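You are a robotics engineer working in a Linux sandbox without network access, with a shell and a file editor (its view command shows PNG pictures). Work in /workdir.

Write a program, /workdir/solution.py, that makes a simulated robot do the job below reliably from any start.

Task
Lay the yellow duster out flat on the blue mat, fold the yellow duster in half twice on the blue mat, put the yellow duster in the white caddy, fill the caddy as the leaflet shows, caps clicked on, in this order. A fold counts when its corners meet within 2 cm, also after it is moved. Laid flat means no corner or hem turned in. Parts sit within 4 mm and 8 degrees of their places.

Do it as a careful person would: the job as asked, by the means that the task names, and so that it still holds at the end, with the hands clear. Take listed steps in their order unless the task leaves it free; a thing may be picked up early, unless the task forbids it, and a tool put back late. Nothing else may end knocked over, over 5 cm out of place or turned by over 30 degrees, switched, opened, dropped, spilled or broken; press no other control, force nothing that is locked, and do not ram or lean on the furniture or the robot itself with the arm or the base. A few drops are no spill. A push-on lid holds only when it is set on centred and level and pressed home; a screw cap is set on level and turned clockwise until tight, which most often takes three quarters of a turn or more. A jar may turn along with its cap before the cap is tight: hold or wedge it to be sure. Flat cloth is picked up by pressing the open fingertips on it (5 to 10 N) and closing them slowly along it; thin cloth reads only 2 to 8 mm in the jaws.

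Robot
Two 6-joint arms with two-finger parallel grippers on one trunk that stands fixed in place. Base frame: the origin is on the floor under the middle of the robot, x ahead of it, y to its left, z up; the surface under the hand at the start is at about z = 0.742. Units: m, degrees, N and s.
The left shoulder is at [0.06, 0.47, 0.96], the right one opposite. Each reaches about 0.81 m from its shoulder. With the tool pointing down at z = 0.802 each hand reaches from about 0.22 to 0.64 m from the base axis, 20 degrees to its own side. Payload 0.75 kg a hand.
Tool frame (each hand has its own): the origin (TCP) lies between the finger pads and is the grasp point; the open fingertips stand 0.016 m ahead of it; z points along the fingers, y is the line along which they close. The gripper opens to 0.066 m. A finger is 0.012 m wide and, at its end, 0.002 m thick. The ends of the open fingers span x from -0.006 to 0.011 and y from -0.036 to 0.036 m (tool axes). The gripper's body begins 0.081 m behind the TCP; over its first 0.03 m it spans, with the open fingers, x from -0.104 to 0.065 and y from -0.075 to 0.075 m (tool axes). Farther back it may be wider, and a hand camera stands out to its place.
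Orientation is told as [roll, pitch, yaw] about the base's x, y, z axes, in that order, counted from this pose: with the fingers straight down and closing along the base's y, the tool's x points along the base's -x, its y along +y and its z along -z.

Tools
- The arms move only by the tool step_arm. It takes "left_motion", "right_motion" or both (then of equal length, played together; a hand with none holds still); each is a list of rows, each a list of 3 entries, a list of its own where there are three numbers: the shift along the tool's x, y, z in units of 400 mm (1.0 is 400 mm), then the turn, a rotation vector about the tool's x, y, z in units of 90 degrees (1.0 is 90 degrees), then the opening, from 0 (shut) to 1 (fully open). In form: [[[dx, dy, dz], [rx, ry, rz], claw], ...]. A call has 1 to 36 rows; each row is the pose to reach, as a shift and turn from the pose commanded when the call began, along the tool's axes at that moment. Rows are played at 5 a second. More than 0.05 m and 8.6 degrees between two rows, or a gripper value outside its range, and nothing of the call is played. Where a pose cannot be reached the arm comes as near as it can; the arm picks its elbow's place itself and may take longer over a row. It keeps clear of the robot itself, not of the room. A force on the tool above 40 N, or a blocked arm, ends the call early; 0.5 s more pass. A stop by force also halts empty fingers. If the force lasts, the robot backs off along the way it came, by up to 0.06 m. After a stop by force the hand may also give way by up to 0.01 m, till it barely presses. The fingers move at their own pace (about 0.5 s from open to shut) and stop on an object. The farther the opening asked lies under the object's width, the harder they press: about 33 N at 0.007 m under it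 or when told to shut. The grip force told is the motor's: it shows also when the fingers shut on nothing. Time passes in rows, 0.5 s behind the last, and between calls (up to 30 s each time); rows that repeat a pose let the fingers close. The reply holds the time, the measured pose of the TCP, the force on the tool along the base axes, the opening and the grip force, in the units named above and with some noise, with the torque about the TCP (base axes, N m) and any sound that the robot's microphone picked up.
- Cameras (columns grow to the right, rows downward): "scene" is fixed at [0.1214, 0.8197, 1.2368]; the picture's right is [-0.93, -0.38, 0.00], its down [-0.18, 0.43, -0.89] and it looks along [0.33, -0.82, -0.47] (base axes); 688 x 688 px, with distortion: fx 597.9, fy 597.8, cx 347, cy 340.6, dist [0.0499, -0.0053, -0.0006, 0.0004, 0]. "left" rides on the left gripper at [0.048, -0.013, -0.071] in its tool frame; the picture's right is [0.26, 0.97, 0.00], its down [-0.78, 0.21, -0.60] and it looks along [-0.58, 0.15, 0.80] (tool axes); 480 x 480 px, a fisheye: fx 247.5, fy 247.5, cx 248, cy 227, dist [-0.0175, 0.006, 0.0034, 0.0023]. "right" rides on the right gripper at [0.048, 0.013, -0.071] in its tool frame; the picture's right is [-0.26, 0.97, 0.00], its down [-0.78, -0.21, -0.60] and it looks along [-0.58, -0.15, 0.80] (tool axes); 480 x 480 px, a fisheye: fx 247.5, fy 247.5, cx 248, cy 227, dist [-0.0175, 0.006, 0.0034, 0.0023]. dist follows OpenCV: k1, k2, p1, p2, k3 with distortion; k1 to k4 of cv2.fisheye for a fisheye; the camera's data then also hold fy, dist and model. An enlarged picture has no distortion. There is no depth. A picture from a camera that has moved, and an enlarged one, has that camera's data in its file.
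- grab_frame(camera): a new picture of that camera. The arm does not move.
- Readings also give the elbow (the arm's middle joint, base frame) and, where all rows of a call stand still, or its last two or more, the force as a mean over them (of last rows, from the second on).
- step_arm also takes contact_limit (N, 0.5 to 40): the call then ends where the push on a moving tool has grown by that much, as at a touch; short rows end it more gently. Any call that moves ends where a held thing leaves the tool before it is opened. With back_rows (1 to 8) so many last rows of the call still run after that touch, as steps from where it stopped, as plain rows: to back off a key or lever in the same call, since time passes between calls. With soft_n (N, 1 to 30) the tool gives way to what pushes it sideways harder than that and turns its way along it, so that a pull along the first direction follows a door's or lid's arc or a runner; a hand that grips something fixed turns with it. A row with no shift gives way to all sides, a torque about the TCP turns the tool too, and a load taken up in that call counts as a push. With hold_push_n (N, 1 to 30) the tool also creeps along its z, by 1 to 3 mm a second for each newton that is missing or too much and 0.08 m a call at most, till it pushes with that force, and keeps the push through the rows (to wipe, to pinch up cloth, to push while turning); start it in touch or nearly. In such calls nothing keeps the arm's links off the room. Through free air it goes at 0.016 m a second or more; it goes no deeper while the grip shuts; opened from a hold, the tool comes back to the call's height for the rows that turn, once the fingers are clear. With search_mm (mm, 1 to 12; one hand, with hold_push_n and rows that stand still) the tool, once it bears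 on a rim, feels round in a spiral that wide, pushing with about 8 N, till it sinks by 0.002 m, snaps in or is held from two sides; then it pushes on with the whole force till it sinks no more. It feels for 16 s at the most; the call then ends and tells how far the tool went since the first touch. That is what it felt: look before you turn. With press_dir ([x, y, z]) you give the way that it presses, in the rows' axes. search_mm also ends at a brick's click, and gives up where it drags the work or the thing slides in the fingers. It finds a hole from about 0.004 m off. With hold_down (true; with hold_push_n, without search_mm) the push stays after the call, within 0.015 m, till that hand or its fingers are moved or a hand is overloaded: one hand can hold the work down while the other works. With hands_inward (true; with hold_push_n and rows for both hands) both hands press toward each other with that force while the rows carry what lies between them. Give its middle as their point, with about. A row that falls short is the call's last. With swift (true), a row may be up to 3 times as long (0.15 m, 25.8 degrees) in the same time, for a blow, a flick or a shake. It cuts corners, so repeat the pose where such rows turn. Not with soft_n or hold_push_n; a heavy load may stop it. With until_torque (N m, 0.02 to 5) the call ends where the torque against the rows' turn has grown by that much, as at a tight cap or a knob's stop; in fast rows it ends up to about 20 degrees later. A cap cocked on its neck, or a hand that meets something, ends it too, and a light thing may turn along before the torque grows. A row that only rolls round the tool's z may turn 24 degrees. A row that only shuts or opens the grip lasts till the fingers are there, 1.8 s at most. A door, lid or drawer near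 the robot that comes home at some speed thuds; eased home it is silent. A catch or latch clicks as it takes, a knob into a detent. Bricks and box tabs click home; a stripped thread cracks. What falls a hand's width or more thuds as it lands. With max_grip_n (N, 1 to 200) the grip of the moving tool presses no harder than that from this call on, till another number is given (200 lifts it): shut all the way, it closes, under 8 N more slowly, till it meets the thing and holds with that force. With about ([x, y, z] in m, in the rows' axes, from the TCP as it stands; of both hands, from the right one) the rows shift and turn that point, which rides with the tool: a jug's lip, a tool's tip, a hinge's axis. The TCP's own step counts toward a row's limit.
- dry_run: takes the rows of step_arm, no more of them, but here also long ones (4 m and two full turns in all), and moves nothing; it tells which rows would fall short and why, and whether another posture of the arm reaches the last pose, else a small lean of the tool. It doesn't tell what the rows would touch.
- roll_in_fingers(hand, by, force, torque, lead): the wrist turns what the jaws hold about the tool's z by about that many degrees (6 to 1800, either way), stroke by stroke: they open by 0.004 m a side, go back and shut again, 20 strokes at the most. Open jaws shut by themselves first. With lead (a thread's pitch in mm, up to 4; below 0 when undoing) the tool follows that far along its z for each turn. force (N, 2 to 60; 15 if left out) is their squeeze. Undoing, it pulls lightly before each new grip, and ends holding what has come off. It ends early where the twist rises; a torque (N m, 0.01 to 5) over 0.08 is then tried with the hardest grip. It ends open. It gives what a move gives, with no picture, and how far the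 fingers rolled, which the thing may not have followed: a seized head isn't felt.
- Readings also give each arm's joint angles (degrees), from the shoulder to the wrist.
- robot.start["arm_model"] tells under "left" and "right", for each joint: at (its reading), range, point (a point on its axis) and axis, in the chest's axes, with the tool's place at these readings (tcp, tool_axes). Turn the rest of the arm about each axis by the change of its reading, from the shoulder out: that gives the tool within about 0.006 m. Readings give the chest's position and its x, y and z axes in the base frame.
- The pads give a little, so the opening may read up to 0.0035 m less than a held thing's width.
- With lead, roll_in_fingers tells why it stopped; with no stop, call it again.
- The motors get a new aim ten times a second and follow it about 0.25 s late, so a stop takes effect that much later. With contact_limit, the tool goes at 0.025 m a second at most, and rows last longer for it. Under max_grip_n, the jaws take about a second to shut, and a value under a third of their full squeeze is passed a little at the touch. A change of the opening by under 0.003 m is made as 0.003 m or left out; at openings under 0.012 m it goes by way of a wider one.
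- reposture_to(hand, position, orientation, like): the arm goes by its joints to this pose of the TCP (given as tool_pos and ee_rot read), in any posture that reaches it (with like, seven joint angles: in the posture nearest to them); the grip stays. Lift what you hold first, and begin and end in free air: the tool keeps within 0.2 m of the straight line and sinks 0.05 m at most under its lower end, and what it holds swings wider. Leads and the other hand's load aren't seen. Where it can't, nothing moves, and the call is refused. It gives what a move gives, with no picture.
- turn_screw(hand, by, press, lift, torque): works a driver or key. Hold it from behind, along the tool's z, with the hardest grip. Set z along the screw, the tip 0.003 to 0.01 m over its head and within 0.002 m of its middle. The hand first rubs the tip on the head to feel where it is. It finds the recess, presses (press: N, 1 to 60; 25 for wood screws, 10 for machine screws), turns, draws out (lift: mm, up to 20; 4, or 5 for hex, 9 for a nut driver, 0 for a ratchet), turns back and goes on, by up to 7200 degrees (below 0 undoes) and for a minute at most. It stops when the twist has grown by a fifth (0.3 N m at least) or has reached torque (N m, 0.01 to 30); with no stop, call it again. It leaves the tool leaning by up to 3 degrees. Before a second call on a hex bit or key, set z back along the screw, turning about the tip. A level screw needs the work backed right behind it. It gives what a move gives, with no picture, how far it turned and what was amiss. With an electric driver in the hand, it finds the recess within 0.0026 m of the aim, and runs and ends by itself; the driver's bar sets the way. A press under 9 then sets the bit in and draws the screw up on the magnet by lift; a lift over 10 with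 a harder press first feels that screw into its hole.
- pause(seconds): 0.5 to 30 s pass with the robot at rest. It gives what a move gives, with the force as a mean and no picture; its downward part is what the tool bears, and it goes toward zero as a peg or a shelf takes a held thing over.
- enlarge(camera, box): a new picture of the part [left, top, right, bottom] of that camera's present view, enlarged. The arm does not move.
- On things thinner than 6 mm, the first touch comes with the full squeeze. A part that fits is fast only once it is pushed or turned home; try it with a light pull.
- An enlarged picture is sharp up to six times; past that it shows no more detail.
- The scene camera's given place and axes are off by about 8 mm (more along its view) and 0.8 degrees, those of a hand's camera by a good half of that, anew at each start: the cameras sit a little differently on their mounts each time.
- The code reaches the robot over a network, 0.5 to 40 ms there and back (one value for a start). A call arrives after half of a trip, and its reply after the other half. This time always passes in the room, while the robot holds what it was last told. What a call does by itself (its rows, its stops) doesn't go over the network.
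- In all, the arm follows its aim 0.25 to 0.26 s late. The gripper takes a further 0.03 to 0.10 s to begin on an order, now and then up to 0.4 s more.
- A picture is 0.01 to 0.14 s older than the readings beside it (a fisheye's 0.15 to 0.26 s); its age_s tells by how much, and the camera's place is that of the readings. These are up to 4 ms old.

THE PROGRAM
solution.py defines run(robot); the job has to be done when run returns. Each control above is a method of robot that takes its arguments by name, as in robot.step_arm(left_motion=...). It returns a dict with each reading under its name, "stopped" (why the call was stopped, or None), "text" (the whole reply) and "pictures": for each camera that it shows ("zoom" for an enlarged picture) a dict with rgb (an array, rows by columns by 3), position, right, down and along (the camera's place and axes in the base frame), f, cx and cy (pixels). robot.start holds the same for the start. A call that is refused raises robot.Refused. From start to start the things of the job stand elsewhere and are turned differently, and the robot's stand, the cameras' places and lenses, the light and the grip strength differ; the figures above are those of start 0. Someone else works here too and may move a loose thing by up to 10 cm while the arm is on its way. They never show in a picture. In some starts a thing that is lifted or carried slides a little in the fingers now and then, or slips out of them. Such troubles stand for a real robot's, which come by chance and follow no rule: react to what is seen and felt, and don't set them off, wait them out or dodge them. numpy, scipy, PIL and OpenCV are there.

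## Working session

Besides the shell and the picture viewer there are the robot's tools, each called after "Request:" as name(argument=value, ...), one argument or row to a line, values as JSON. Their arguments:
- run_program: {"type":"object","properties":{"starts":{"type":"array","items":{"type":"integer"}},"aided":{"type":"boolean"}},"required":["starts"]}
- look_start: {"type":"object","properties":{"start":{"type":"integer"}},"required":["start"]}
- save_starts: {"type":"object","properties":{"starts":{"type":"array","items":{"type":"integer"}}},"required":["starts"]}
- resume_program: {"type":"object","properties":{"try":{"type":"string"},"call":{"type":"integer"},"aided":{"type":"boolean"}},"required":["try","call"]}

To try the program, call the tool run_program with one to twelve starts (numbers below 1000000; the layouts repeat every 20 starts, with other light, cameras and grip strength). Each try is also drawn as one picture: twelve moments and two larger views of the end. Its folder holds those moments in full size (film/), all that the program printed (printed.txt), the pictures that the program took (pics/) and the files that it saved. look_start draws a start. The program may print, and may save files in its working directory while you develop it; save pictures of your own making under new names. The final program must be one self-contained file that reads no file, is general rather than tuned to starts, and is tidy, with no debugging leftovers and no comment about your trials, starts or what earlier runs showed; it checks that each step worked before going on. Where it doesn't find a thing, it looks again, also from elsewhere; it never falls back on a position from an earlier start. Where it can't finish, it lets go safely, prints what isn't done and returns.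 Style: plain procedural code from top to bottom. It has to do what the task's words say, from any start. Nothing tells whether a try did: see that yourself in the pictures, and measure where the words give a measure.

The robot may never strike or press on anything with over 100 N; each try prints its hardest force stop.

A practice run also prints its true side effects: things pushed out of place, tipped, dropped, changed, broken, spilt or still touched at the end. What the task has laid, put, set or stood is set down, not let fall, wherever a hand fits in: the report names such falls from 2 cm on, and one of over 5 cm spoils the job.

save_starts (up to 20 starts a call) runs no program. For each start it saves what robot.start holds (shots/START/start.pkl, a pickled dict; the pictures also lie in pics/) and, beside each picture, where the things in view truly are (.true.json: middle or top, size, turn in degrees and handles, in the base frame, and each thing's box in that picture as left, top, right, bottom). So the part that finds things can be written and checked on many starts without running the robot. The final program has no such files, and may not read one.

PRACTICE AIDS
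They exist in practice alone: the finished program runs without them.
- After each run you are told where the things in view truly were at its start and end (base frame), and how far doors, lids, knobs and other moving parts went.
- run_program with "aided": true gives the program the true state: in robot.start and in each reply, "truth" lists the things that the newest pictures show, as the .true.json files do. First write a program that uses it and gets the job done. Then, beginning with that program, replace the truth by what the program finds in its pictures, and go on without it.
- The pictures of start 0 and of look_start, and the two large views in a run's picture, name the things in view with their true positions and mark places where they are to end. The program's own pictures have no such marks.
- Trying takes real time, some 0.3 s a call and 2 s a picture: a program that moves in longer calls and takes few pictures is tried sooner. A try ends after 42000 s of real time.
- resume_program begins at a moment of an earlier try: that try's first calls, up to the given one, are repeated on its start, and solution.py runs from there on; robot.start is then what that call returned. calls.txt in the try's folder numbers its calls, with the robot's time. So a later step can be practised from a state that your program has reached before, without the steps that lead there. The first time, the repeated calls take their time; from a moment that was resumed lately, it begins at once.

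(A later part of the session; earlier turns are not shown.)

```bash
cd /workdir; wc -l src/*.py; cat src/j_fold.py
```

```text
    31 src/a_head.py
   162 src/b_kin.py
   203 src/c_motion.py
   143 src/d_camera.py
   149 src/e_calib.py
   101 src/f_clear.py
   218 src/g_clothsee.py
   283 src/h_clothdo.py
   190 src/i_unfold.py
   372 src/j_fold.py
   278 src/k_partsee.py
   481 src/l_partdo.py
    33 src/m_main.py
  2644 total


# ---------------------------------------------------------------- folding the duster and putting it away

MARGIN = 0.008                           # how far the lower hem is laid bare for the second fold
SWEEP = 0.02                             # how far from its edge the folded duster is pinned to be taken up
LAYING = ((0.06, 1.04), (0.36, 0.82), (0.6, 0.5), (0.82, 0.24), (1, 0))      # share of the way, and of the hanging length that is still aloft


def tipped(R, toward, by):
    """Tool axes swung so that the fingers point more toward a direction of the plan."""
    return rotvec(np.radians(by) * np.cross(at_height(toward, 0), UP)) @ R


def pointing(hand, xy, height, R, toward, wish):
    """A pose with the shut fingertips at xy, swung toward a direction as nearly by the wished angle, and sideways as little, as reach and room allow."""
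    room, side = obstacles(), direction(angle_of(toward) + 90)
    swings = [(by, aside) for by in np.arange(-50, 51, 2.5) for aside in np.arange(-40, 41, 2.5)]
    for by, aside in sorted(swings, key=lambda swing: (swing[0] - wish) ** 2 + 2 * swing[1] ** 2):
        goal = tips_at(xy, MAT_Z + height, tipped(tipped(R, side, aside), toward, by), 0.0)
        if reachable(hand, *goal[:2], 0.004):
            body = fine_balls(*goal[:2], 0.012)
            if gap(body, room) > 0.005 and (body[:, 2] - body[:, 3])[body[:, 3] > 0].min() > MAT_Z + 0.004:
                return goal
    dbg('unreached', hand, np.round(xy, 3), height)  #DBG
    return holding(hand, xy, height, yaw_of(R))


def far_hand():
    """The hand that takes the far side of the strip for the second fold."""
    return "right" if S["mat"][1] < 0.035 else "left"


def fold_over(start, end, heading, slack, length):
    """Lift the held line, so that the cloth falls in half, and lay it down along a way: gently at first, lest a hem turn under."""
    (left, _), (right, _) = grip_of("left"), grip_of("right")
    middle, back, half = (left + right) / 2, unit(start - end), (norm(left - right) - slack) / 2 * direction(heading)
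    axes = {h: turn_z(wrap(heading - angle_of(left - right))) @ S["aim"][h][1] for h in HANDS}
    marks = [(middle, 0.1)] + [(xy, length + 0.022) for xy in (middle, (middle + start) / 2, start)]
    marks += [(start + t * (end - start), max(0.02, share * length)) for t, share in LAYING]
    inner = min(HANDS, key=lambda h: SIDE[h] * half[0])
    for _ in range(4):
        ways = {h: [pointing(h, xy + SIDE[h] * half, height, axes[h], back, 5) for xy, height in marks] for h in HANDS}
        if way_gap(ways) > 0.032:
            break
        axes[inner] = tipped(axes[inner], -SIDE[inner] * half, 4)
    move({h: way[:4] for h, way in ways.items()}, step=0.03, hold=2)
    peek('left', 'hang', 0.14)  #DBG
    if not still_held():
        return False
    move({h: way[4:] for h, way in ways.items()}, step=0.025, hold=1)
    peek('left', 'down', 0.14)  #DBG
    let_go(HANDS)
    return True


def first_fold(cloth):
    """Lift the duster by the middles of its sides and lay it down away from the robot, the lower half a little longer."""
    near, far = by_nearness(cloth["corners"])
    middles = {h: far[h] + (near[h] - far[h]) * 9 / 16 for h in HANDS}
    across = unit(middles["left"] - middles["right"])
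    middles = {h: edge_at(cloth, middles[h], -SIDE[h] * across) for h in HANDS}
    found = pair_poses({h: pinch_options(h, middles[h] - SIDE[h] * 0.013 * across, angle_of(across), 0.044, 20, -SIDE[h] * 90) for h in HANDS})
    snap(cloth, found and found[1], 'flat')  #DBG
    if not found or not pinch(found[1]):
        return False
    end = np.array([max(S["mat"][0] - MAT_HALF[0] + 0.025, 0.305) + 0.155, S["mat"][1] + np.clip(SIDE[far_hand()] * 0.06 - S["mat"][1], -0.03, 0.04)])
    return fold_over(end - [0.22, 0], end, 90, -0.002, 0.157)


def loose_corner(cloth, side):
    """The near corner, on a side, of the rectangle round the folded duster, and the two outward directions there."""
    near, far = by_nearness(cloth["box"])
    return near[side], np.array([unit(near[side] - far[side]), unit(near[side] - near[OTHER[side]])])


def extent(cloth, within=1.0):
    """The duster's depth and width, so far from its left and near sides."""
    corner, sides = loose_corner(cloth, "left")
    inside = (corner - cloth["outline"]) @ sides.T
    return np.ptp(inside[inside[:, 1] < within, 0]), np.ptp(inside[inside[:, 0] < within, 1])


def read_corner(hand, corner, sides, layers):
    """Look at the loose corners from close by.

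    Returns that of the uppermost layer or None, the corner of the angle that holds them all, and those that stand out under it."""
    for near in (corner, corner - 0.025 * sides[0]):
        view = look(hand, box_round(near - 0.016 * sides.sum(0), 0.055))
        at = at_height(near, ground_at(near - 0.03 * sides.sum(0)) + layers * LAYER + 0.002)
        top = top_corner(view, at, sides)
        DEV['log'][-1]['view'].update(tag='ply%d' % layers, at=at, sides=sides, top=top, lower=[])  #DBG
        if top is not None:
            outer, rim = outer_corners(view, at - layers * LAYER / 2 * UP, sides)
            lower = [point for point in outer if norm(point - top) > 0.007]
            DEV['log'][-1]['view'].update(lower=lower + [rim])  #DBG
            dbg('read', hand[0], (top * 1000).round().tolist(), 'rim', ((rim - top) * 1000).round().tolist(), [((p - top) * 1000).round().tolist() for p in lower])  #DBG
            return top, rim, sorted(lower, key=lambda point: -point @ sides[0])
    return None, None, []


def go_over_corners(corners):
    """Take hands over loose corners, from where they see them and can stroke them. Returns their poses, or None."""
    inward = {hand: -unit(sides.sum(0)) for hand, (_, sides) in corners.items()}
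    found = pair_poses({h: corner_options(h, corners[h][0], inward[h], 0.026, STROKING, 3, angle_of(inward[h]), [0.03 * inward[h]]) for h in corners})
    hovers = found and {hand: raised((*goal[:2], JAW), 0.06) for hand, goal in found[1].items()}
    if hovers:
        travel({hand: hovers.get(hand, rest_pose(hand)) for hand in HANDS}, hold=1)
    return hovers


def stroke_from(hovers, spots, slides, layers):
    """Go down from where the hands hover, stroke the duster from spots on by so much, and go back."""
    goals = {}
    for hand, spot in spots.items():
        p, R, _ = hovers[hand]
        goals[hand] = tips_at(spot, (p + R @ TIP)[2] - 0.06 + layers * LAYER, R, STROKING)
    move({hand: [raised(goal, 0.04), raised(goal, 0.012)] for hand, goal in goals.items()}, step=0.025)
    stroke(goals, slides)
    move({hand: [goal, hovers[hand]] for hand, goal in lifted_off(goals, 0.03).items()}, step=0.025, hold=1)


def even_out(cloth):
    """Stroke the corners of the strip's upper layer onto those of the lower one. Returns the middle between them, or None."""
    corners, short = {hand: loose_corner(cloth, hand) for hand in HANDS}, max(0.0, 2 * (extent(cloth)[0] - 0.18))
    hovers = go_over_corners({hand: (corner - short * sides[0], sides) for hand, (corner, sides) in corners.items()})
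    below, open_hands = {}, list(HANDS)
    for attempt in range(6 if hovers else 0):
        spots, slides = {}, {}
        for hand in list(open_hands):
            corner, sides = corners[hand]
            top, _, lower = read_corner(hand, corner - (attempt == 0) * short * sides[0], sides, 2)
            if attempt == 0 and lower:
                below[hand] = lower[0]
            if top is not None and hand in below:
                slide = below[hand] + [-0.001 + 0.001 * SIDE[hand], -0.0065 + 0.0015 * SIDE[hand]] - top
                if norm(slide) < 0.0045 + 0.0007 * attempt:
                    open_hands.remove(hand)
                else:
                    spots[hand], slides[hand] = top - (0.016, 0.016, 0.026)[attempt % 3] * sides.sum(0), at_most(slide, 0.04)
        tcloth('even%d' % attempt)  #DBG
        if not open_hands:
            return (below["left"] + below["right"]) / 2
        if len(below) < 2 or attempt == 5:
            break
        if spots:
            stroke_from(hovers, spots, slides, 2)
    return None


def hem_at(view, near, inward, z):
    """Where the duster begins, at a height, on the line through a point. Seen at a flat angle it looks pale."""
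    line, (h, s, _) = near + np.arange(-0.02, 0.02, 0.00025)[:, None] * inward, hsv(view)
    seen = sample(((h > 25) & (h < 90) & (s > 0.2)).astype(np.float32), project(view, np.c_[line, np.full(len(line), z)])[None])[0]
    return line[np.cumsum(0.4 - seen).argmax()]


def margin_at(hand, near, inward):
    """Look at the hem about a point. Returns where the duster begins, and how far its lower layer lies bare there."""
    view = look(hand, box_round(near + 0.01 * inward, 0.045))
    hem = hem_at(view, near, inward, MAT_Z + 0.001)
    edges = edges_at(view, at_height(hem + 0.005 * inward, MAT_Z + 0.004), -inward)
    DEV['log'][-1]['view'].update(tag='hem', at=at_height(hem, MAT_Z), sides=np.array([-inward, direction(angle_of(inward) + 90)]), top=edges[0][0] if edges else None, lower=[hem])  #DBG
    return hem, max(0.0, (edges[0][0] - hem) @ inward) if edges else 0.0


def press_on_margin(hand, goal, inward):
    """Bring the heels of the leaning fingertips to bear on the bare margin, by sight. Returns the pose that did it."""
    for attempt in range(3):
        press_down({hand: goal}, 7)
        p, R = pose(hand)
        heels = [p + R @ [HEEL, side * (goal[2] / 2 - 0.004), TIP[2]] for side in (-1, 1)]
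        view = look(hand, box_round(heels[0] / 2 + heels[1] / 2, 0.035))
        lack = MARGIN - np.mean([(heel[:2] - hem_at(view, heel[:2], inward, heel[2])) @ inward for heel in heels])
        DEV['log'][-1]['view'].update(tag='heel', heels=heels, hems=[hem_at(view, heel[:2], inward, heel[2]) for heel in heels])  #DBG
        dbg('heel', round((MARGIN - lack) * 1000, 1), 'z', round((heels[0][2] - MAT_Z) * 1000, 1))  #DBG
        if -0.002 < lack < 0.0018 or attempt == 2:
            break
        goal = slid(goal, at_most(lack * inward, 0.006))
        move({hand: [lifted_off({hand: goal}, 0.012)[hand], raised(goal, 0.025), raised(goal, 0.011)]}, step=0.015)
    move(shifted([hand], {hand: 0.005 * inward}))
    return goal


def second_fold(cloth, hem):
    """Lift the strip by its middle and lay it down toward the caddy.

    At the open side a margin of the lower hem is laid bare: the fingertips pinch that, and the pads take the upper hem with it."""
    far, outer, inner = by_nearness(cloth["corners"])[1], far_hand(), OTHER[far_hand()]
    inward = -loose_corner(cloth, "left")[1][0]
    hem, crease = edge_at(cloth, hem, inward), edge_at(cloth, (far["left"] + far["right"]) / 2 + [0, 0.002], -inward)

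    def poses():
        ridge = angle_of(inward)
        found = pair_poses({inner: pinch_options(inner, hem + 0.0108 * inward, ridge, 0.044, 20, ridge, tilts=(42, 45)),
                            outer: pinch_options(outer, crease - 0.004 * inward, ridge, 0.044, 20, ridge, tilts=[12])}, 0.04)
        return found and found[1]

    goals = poses()
    snap(cloth, goals, 'strip')  #DBG
    if not goals:
        return False
    travel({inner: raised(goals[inner], 0.05), outer: raised(slid(goals[outer], [0.01, SIDE[outer] * 0.17]), 0.13)}, hold=1)
    for attempt in range(4):
        hem, bare = margin_at(inner, hem, inward)
        dbg('hem', hem.round(4), crease.round(4), 'bare', round(bare * 1000))  #DBG
        goals, lack = poses() or goals, MARGIN - bare
        if abs(lack) < 0.0021 or attempt == 3:
            break
        pushing = {inner: raised(slid(goals[inner], (bare + 0.0062) * inward), 2 * LAYER)}
        approach(pushing)
        stroke(pushing, {inner: (lack + 0.0025 * np.sign(lack)) * inward})
        move({inner: [lifted_off(pushing, 0.02)[inner], raised(goals[inner], 0.05)]}, step=0.025, hold=1)
    move({outer: [raised(slid(goals[outer], [0.01, SIDE[outer] * 0.06]), 0.06), raised(goals[outer], 0.05)]})
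    approach(goals)
    press_down({outer: goals[outer]}, 7)
    goals[inner] = press_on_margin(inner, goals[inner], inward)
    nip({inner: goals[inner]})
    peek(inner, 'nipped', 0.035)  #DBG
    if width(inner) < 0.0024 or not take_up(goals) or not 0.0027 < width(inner) < 0.006:     # it does not hold both hems
        let_go(HANDS)
        return False
    peek(inner, 'lifted', 0.059)  #DBG
    x = (grip_of("left")[0] + grip_of("right")[0])[0] / 2
    end = np.array([x, max(S["mat"][1] - MAT_HALF[1] + 0.035, -0.1) if outer == "right" else 0.0])
    reach = np.sqrt(0.72 ** 2 - (grip_of("right")[0][0] - S["shoulder"]["right"][0]) ** 2) + S["shoulder"]["right"][1]
    return fold_over(np.array([x, min(end[1] + 0.23, reach)]), end, 90 + SIDE[inner] * 90, -0.003, 0.137)


def pat_down(hover, tip, outward):
    """Come down aslant on the uppermost corner's tip, so that it lies flat if it stood up, and go back."""
    goal = tips_at(tip - 0.005 * outward, ground_at(tip) + 4 * LAYER + 0.001, hover[1], STROKING)
    move({"left": [raised(slid(goal, -back * outward), height) for back, height in ((0.024, 0.04), (0.02, 0.018), (0.002, 0.005))]}, step=0.02)
    move({"left": pressed("left", goal, 4)}, step=0.008, hold=1)
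    move({"left": [lifted_off({"left": goal}, 0.03)["left"], hover]}, step=0.025, hold=1)


def square_up(cloth):
    """Pat the four loose corners down. Tells whether they meet."""
    corner, sides = loose_corner(cloth, "left")
    hovers = go_over_corners({"left": (corner, sides)})
    top, rim, _ = read_corner("left", corner, sides, 4) if hovers else (None, None, [])
    if top is None or norm(rim - top) > 0.025:
        return False
    pat_down(hovers["left"], top, unit(sides.sum(0)))
    top, rim, _ = read_corner("left", corner, sides, 4)
    return top is not None and np.all(sides @ (rim - top) < [0.0135, 0.012])


def sweep_axes(hand, points, inward):
    """The most upright tool axes, closing along inward, that reach all the points; or None."""
    for skew in (0, 7.5, 15, 22.5):
        heading = bearing(hand, points[0]) + wrap(angle_of(inward) + 90 - bearing(hand, points[0]), 180)
        heading += skew * np.sign(wrap(bearing(hand, points[0]) - heading))
        tilt = least_tilt(hand, points, heading, 45, 0.006, 7.5) or least_tilt(hand, points, heading, 45, 0.006)
        if tilt is not None:
            return facing(heading, tilt)
    return None


def sweep_up(hand, edge, inward, R):
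    """Pin all four layers with one fingertip, and with the other sweep their edge up against it. Tells whether cloth is held."""
    pin, thick = edge + SWEEP * inward, 4 * LAYER
    along = R[:2, 1] * np.sign(R[:2, 1] @ inward)

    def bearing_pose(opening):
        roll = np.degrees(np.arcsin(thick / max(opening, 3.5 * thick)))
        height = ground_at(edge) + 0.0055 * np.sqrt(1 - R[2, 2] ** 2) - 0.001 + min(thick, opening / 3.5) / 2
        return tips_at(pin - along * max(opening, 0.006) / 2, height, tipped(R, along, roll), opening)

    first = bearing_pose(SWEEP + 0.008)
    approach({hand: first})
    if not press_down({hand: first}, 8):
        return False
    rows = [slid(bearing_pose(opening), 0.004 * min(1, (k + 1) / 3) * inward) for k, opening in enumerate(np.linspace(first[2], 0.006, 7)[1:])]
    follow({hand: [pressed(hand, row, 8) for row in rows]}, max_grip_n=CLOTH_GRIP)
    set_jaws({hand: 0.0}, hold=1, max_grip_n=CLOTH_GRIP)
    move({hand: tips_at(pin + 0.004 * inward, MAT_Z + 0.03, R, 0.0)}, step=0.015, hold=1)
    peek(hand, 'swept')  #DBG
    return has_cloth(hand)


def put_away(cloth, aside):
    """Take the folded duster up by its right side, so far from the middle of that, and draw it over the caddy's wall into the tray."""
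    near, far = by_nearness(cloth["box"])
    centre, inward = cloth["box"].mean(0) + aside * unit(far["right"] - near["right"]), unit(near["left"] - near["right"])
    edge = edge_at(cloth, centre, inward)
    pin, R = edge + SWEEP * inward, sweep_axes("right", [at_height(edge + 0.01 * inward, MAT_Z + z) for z in (0.01, 0.05)], inward)
    snap(cloth, [edge], 'packet')  #DBG
    if R is None or not sweep_up("right", edge, inward, R):
        let_go(["right"])
        return False
    back = direction(S["caddy"][2] + 90)
    R, last = turn_z(wrap(angle_of(back) - angle_of(inward))) @ R, S["caddy"][:2] + ((pin - centre) @ inward - 0.004) * back + aside * direction(S["caddy"][2])
    marks = [(pin - 0.04 * inward, 0.05), (last + 0.17 * back, 0.07), (last + 0.07 * back, 0.07), (last + 0.012 * back, 0.045), (last, 0.02)]
    way = [pointing("right", xy, height, R, back, 0) for xy, height in marks if (pin - xy) @ back > 0.03]
    move({"right": way}, step=0.02)
    peek('right', 'in', 0.14)  #DBG
    held = has_cloth("right")
    let_go(["right"], 0.03)
    return held


def packet_meets(cloth):
    """Look at the loose corners in the tray from outside them. Tells whether they still meet."""
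    corner, sides = loose_corner(cloth, "left")
    for heading in (-45, -30, -15, 0):
        goal = tips_at(corner - 0.012 * sides.sum(0), FLOOR_Z + 0.085, facing(heading), JAW)
        if reachable("right", *goal[:2]):
            break
    travel({"right": goal, "left": rest_pose("left")}, hold=1)
    top, rim, _ = read_corner("right", corner, sides, 4)
    return top is not None and norm(rim - top) < 0.014


def measures(cloth, least, most, within=1.0):
    """Tells whether the duster's depth and width lie between two pairs of values. A layer that is off, seen or not, changes them."""
    dbg('SIZE', [round(x * 1000) for x in extent(cloth, within)], round(cloth['share'], 3))  #DBG
    return np.all(np.less(least, extent(cloth, within)) & np.less(extent(cloth, within), most))


def is_packet(cloth, deepest=0.175):
    return cloth["share"] < 0.3 and measures(cloth, (0.154, 0.154), (deepest, 0.172), 0.06)


def fold_twice(cloth):
    """Fold the flat duster in half, and in half again. Returns what is then seen of it, and whether its corners meet."""
    mark('FLAT', cloth)  #DBG
    folded, cloth = first_fold(cloth), find_cloth(work_centre())
    mark('FOLD1', cloth)  #DBG
    if not folded or not measures(cloth, (0.169, 0.3), (0.205, 0.34)):
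        return cloth, False
    hem, cloth = even_out(cloth), find_cloth(work_centre())
    mark('ALIGNED', cloth)  #DBG
    if hem is None or not measures(cloth, (0.156, 0.3), (0.169, 0.335)):
        return cloth, False
    folded, cloth = second_fold(cloth, hem), find_cloth(work_centre())
    mark('FOLD2', cloth)  #DBG
    if not folded or not is_packet(cloth, 0.178):
        return cloth, False
    square, cloth = square_up(cloth), find_cloth(cloth["centre"])
    mark('EVEN2', cloth)  #DBG
    return cloth, square and is_packet(cloth)


def into_tray(cloth):
    """Put the folded duster in the caddy. Returns what is then seen of it, and whether it lies in the tray with its corners together."""
    find_caddy()
    for aside in (0.005, 0.022, -0.014):
        carried = put_away(cloth, aside)
        cloth = find_cloth(S["caddy"][:2] if carried else cloth["centre"], 0.2)
        mark('TRAY' if carried else 'NOPUT', cloth)  #DBG
        if not is_packet(cloth):
            break
        reach = np.abs((cloth["outline"] - S["caddy"][:2]) @ turn_z(S["caddy"][2])[:2, :2]).max()
        dbg('reach', round(reach * 1000))  #DBG
        if reach < TRAY_HALF + 0.004:
            return cloth, packet_meets(cloth)
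        if not on_mat(cloth["corners"]):
            break
    return cloth, False


def stow_duster(cloth):
    """Lay the duster out, fold it and put it in the caddy. Where a check fails, open it out again and begin anew."""
    toward, done = unit([1, -0.35]), False
    while not done:
        cloth, done = fold_twice(lay_flat(cloth, toward))
        if done:
            cloth, done = into_tray(cloth)
        toward = direction(135 if cloth["share"] < 0.4 else 180)
        dbg('VERDICT', done)  #DBG
```

```bash
cd /workdir; cat src/m_main.py; cat src/a_head.py; cat dev/stat43.py; cat dev/e19.py
```

```text
# ---------------------------------------------------------------- the job


def withdraw():
    """Set down what a hand may still hold, and take both hands clear."""
    for hand in HANDS:
        if S["aim"][hand][2] == 0 and width(hand) > 0.0008:
            move({hand: (at_height(pose(hand)[0], MAT_Z + 0.015),)}, step=0.01, contact_limit=10)
            let_go([hand], JAW)
    travel({hand: rest_pose(hand) for hand in HANDS})


def run(robot):
    begin(robot)
    try:
        views = calibrate()
        heap = describe_cloth(views) or find_cloth(S["mat"][:2])
        find_caddy()
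        search_parts(list(SHAPES))
        clear_mat(views, heap["centre"])
        stow_duster(find_cloth(heap["centre"]))
        S["duster stowed"] = True
        checkpoint('duster')  #DBG
        find_caddy()
        fill_caddy()
        print("The folded duster and the kit are in the caddy.")
    except (GiveUp, robot.Refused) as trouble:
        left = ["duster"] * ("duster stowed" not in S) + [name for name in SHAPES if name not in S["stowed"]]
        print("Stopped: %s. Not in place: %s." % (trouble, ", ".join(left)))
    withdraw()
    mark('END')  #DBG
"""Lay out and fold the duster, put it in the caddy, then stand the cleaning kit in the caddy's wells.

Lengths are in metres and angles in degrees unless a name says otherwise. All poses are true poses in
the base frame: the motion layer makes up for joint offsets, sag and friction.
"""
import cv2
import numpy as np
from scipy import ndimage, signal
from scipy.optimize import least_squares
from scipy.spatial.transform import Rotation

HANDS = ("left", "right")
SIDE = {"left": 1, "right": -1}
OTHER = {"left": "right", "right": "left"}
UP = np.array([0.0, 0.0, 1.0])

MAT_Z = 0.742
TABLE_Z = 0.740
MAT_HALF = np.array([0.2193, 0.2143])

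JAW = 0.066
TIP = np.array([0.0025, 0.0, 0.016])     # middle of the fingertips, tool frame
HEEL = 0.008                             # how far their edge runs toward the hand's camera

S = {}                                   # everything that is learnt while the program runs


class GiveUp(Exception):
    """A step cannot be finished."""


import sys,glob,os,re
sys.path.insert(0,'/workdir/dev')
from sol import *
rows=[]
for d in sorted(sum([glob.glob('/workdir/runs/'+p) for p in sys.argv[1:]],[])):
    try: log,st=pickle.load(open(d+'/log.pkl','rb'))
    except Exception: continue
    S.clear(); S.update(st); S['tables']={}; S.setdefault('adrift',set()); byn={l['n']:l for l in log}; on=False
    outer=far_hand(); inner=OTHER[outer]
    def tip(n,h):
        take_readings(byn[n]); p,R=pose(h); return (p+R@TIP)[:2], R
    for l in open(d+'/dbg.txt'):
        t=re.match(r'\[(\d+) (\d+)s\] (.*)',l)
        if not t: continue
        n,_,r=t.groups(); n=int(n)
        if r.startswith('ORDER'): o=eval(r[6:])
        m=re.match(r'T (\w+) ([\d.]+) (\[[^\]]*\]) (\[\[.*\]\])',r)
        if m and m[1]=='ALIGNED':
            on=True; A=np.array(eval(m[4]),float)[o]; hang=False; nips=[]
            try: c=pickle.load(open(d+'/cloth_%04d.pkl'%n,'rb'))
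            except Exception: on=False
        if on and r.startswith('nip'): nips.append(n)
        if on and m and m[1]=='lifted': wl={h:byn[n][h+'_grip_width']*1000 for h in HANDS}
        if on and m and m[1]=='hang': hang=True
        if on and m and m[1]=='FOLD2':
            on=False
            if not hang or len(nips)!=2: continue
            F=np.array(eval(m[4]),float)[o]
            near,far=by_nearness(c['corners']); along=unit(A[2,:2]-A[1,:2]); mid=(A[1,:2]+A[2,:2])/2
            N0,RN=tip(nips[0]-1,inner); C0,RC=tip(nips[0]-1,outer); N1,_=tip(nips[0],inner); C1,_=tip(nips[1],outer)
            y=lambda p:(p*1000-mid)@along
            row=dict(run=d[-13:-10]+d[-5:],far=outer[0],N0=y(N0),N1=y(N1),C0=y(C0),C1=y(C1),sn=y((near['left']+near['right'])/2),sf=y((far['left']+far['right'])/2),
                     yawN=wrap(yaw_of(RN)-angle_of(along)+90,180),yawC=wrap(yaw_of(RC)-angle_of(along)+90,180),wN=wl[inner],wC=wl[outer],sx=(F[2]-F[1])[0],sy=(F[2]-F[1])[1],t1x=(F[0]-F[1])[0],t1y=(F[0]-F[1])[1],t2x=(F[3]-F[2])[0],t2y=(F[3]-F[2])[1],
                     a1x=(A[0]-A[1])[0],a1y=(A[0]-A[1])[1],a2x=(A[3]-A[2])[0],a2y=(A[3]-A[2])[1],spread=max(norm(a-b) for a in F for b in F))
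            rows.append(row)
print(*['%5s'%k for k in rows[0]])
for r in sorted(rows,key=lambda r:r['far']): print(*[x if isinstance(x,str) else '%5.1f'%x for x in r.values()])
pickle.dump(rows,open('/tmp/r43.pkl','wb'))
job = run
def round_variant(r): return dict(peek=1)
def stow_duster(cloth):
    toward = unit([1, -0.35])
    while S["reply"]["t"] < 620:
        cloth, done = fold_twice(lay_flat(cloth, toward))
        if done:
            cloth, done = into_tray(cloth)
        toward = direction(135 if cloth["share"] < 0.4 else 180)
        dbg('VERDICT', done)
    raise GiveUp("time")
def body(robot):
    global PATIENCE
    PATIENCE = 740
    job(robot)
```

```bash
cd /workdir; python3 dev/stat43.py '061_*' '062_*'; ls runs | tail -3
```

```text
  run   far    N0    N1    C0    C1    sn    sf  yawN  yawC    wN    wC    sx    sy   t1x   t1y   t2x   t2y   a1x   a1y   a2x   a2y spread
061t5561 l   1.9   4.2   2.8  -0.9  -3.9  -0.8   1.3   0.9   3.2   7.0 -15.0   6.0  38.0  -7.0 -10.0 -20.0   2.0  -8.0  -7.0 -12.0  64.2
061t5562 l   6.0   6.7   3.6   4.8  -3.5   2.1   0.7  -0.4   3.1   7.8  -7.0  13.0   8.0   1.0   7.0  -1.0   4.0  -6.0  -3.0  -8.0  19.3
061t5572 l   0.4   2.2  -0.8  -3.2  -3.3  -3.8   0.4  -0.2   2.3   7.8 -18.0   3.0   8.0   2.0   8.0  -1.0   2.0  -4.0   5.0  -6.0  27.2
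061t5578 l   0.9   2.1   4.6   5.5  -2.4   2.2   0.7   0.4   2.3   1.9  -3.0  -2.0  21.0  -1.0  17.0   7.0   5.0  -4.0   1.0  -7.0  24.0
062t5581 l  -0.3   1.2   1.0  -1.5  -5.6  -1.8   0.2  -0.2   2.9   1.9 -13.0  11.0   4.0   0.0  14.0   3.0   3.0  -9.0   4.0  -8.0  20.2
062t5585 l   7.4  10.5   0.4  -0.9  -6.1  -2.5   0.3  -0.4   3.5   2.0   0.0   2.0  25.0   7.0  -3.0 -14.0   5.0  -7.0   1.0  -7.0  37.0
062t5598 l   6.3   8.2   5.4   4.6   2.6   3.6   0.3   0.1   4.1   1.5   4.0   4.0   5.0 -14.0  24.0  -2.0   4.0   2.0  14.0  10.0  30.5
061t5560 r  -1.8  -5.4  -0.8   0.4  -0.9   0.7  -0.8  -0.0   3.9   2.0  -6.0   8.0   2.0  -3.0   5.0  -1.0   1.0  -5.0  -5.0  -5.0  13.8
061t5560 r  -0.4  -5.4  -1.2  -0.6  -2.1  -2.6  -0.2   0.5   3.1   2.0 -12.0   8.0   6.0   3.0  11.0   1.0   3.0  -6.0  -2.0  -7.0  18.7
061t5563 r  -7.9 -10.3   6.9   7.0  -6.3   8.5   4.0  11.3   3.6   2.1  22.0  27.0  19.0  11.0  -8.0   0.0   4.0  -7.0 -18.0 -10.0  34.9
061t5564 r  -2.7  -7.6   5.8   5.6  -2.6   4.6   0.2   0.6   3.4   1.8   1.0   2.0   2.0  -6.0  10.0   3.0   5.0  -5.0  -2.0  -6.0  15.8
061t5566 r  -5.0  -7.4   3.0   1.5  -3.4   0.8  -1.6  -0.4   3.6   7.8  -1.0   4.0   0.0 -11.0   2.0   0.0   2.0  -6.0   0.0  -7.0  17.5
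061t5568 r  -1.5  -4.8   3.8   1.5  -1.7   2.4  -0.3   0.6   3.9   8.4   1.0   4.0   3.0  -9.0  -1.0  -2.0   2.0  -4.0   0.0  -5.0  14.5
061t5574 r   0.9  -3.1  -2.0  -4.4  -2.8  -2.4   0.2  -0.0   4.0   8.6  56.0  10.0  25.0 -33.0  46.0 -13.0   2.0  -5.0   0.0  -8.0 102.2
061t5574 r   0.1  -2.9  -2.8  -5.4  -1.6  -4.1  -0.8  -0.0   4.0   1.8  -5.0   3.0   4.0  -6.0  10.0   1.0   6.0  -2.0   1.0  -8.0  15.0
061t5577 r  -5.3  -6.7   0.3   0.9  -1.8  -1.2  -1.1   0.1   3.2   1.8 -10.0   8.0   5.0  -3.0   5.0  -1.0   4.0  -3.0   0.0  -4.0  18.6
062t5583 r  -4.7  -5.2   3.8   4.0  -3.2   2.0  -0.3   0.8   3.8   6.7   3.0   6.0  10.0   1.0   7.0   5.0   2.0  -4.0   1.0  -8.0  15.7
062t5583 r  -1.5  -0.9   8.2   6.3  -0.2   7.2   1.8   2.5   2.9   2.0  11.0  16.0   2.0 -11.0  -1.0  -2.0   7.0  -3.0   3.0  -1.0  31.3
062t5590 r  -0.6  -3.9  -1.5  -2.3  -3.2  -1.7  -0.9  -0.1   3.7   7.5  -7.0   6.0   1.0  -5.0   4.0  -3.0   0.0  -5.0  -3.0  -9.0  13.7
062t5590 r   0.0  -3.4  -1.7  -0.5  -3.4  -0.9  -0.2   0.0   3.7   2.0 -12.0   1.0   7.0  -6.0  24.0   2.0   4.0  -4.0   1.0  -9.0  24.8
062t5591 r  -1.7  -4.5   1.8  -0.7  -5.2   0.2   0.5   1.1   3.7   1.9 -12.0   7.0   0.0  -3.0  10.0  -1.0  -2.0  -7.0  -2.0  -8.0  15.7
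062t5593 r  -0.9  -6.4   0.9   1.2   0.3   0.3  -0.6  -0.1   4.3   1.9 -14.0   9.0  -1.0  -3.0   6.0  -1.0   2.0   0.0   0.0  -5.0  17.9
062t5595 r  -2.4  -4.9   1.9   3.8  -2.4   1.3  -0.4  -0.1   3.4   2.0  -1.0   1.0   3.0  -8.0   8.0   3.0   4.0  -3.0   2.0  -6.0  15.0
062t5596 r   0.8  -3.9  -0.6   1.0  -1.7  -0.5  -1.5  -0.8   3.4   6.8  -3.0   8.0   4.0  -2.0   4.0  -1.0  -3.0  -4.0   1.0  -3.0  13.1
062t5597 r  -2.0  -6.1   0.1  -0.1  -0.5  -0.9  -0.9  -0.4   3.3   1.7 -11.0   9.0   7.0  -3.0   4.0  -2.0   1.0  -5.0  -1.0  -8.0  21.6
062t5597 r  -2.9  -3.8   2.4   4.9  -0.3   1.2  -0.7   0.2   3.6   2.0   2.0   4.0   3.0  -8.0   9.0  -5.0   3.0  -3.0   0.0  -9.0  22.8
062t5599 r  -3.5  -3.3  -0.0  -2.6  -1.6  -0.8  -1.5  -0.3   2.8   2.0   2.0   8.0   1.0  -6.0   2.0   0.0   5.0  -5.0   1.0  -5.0  20.0
062_start5597
062_start5598
062_start5599
```

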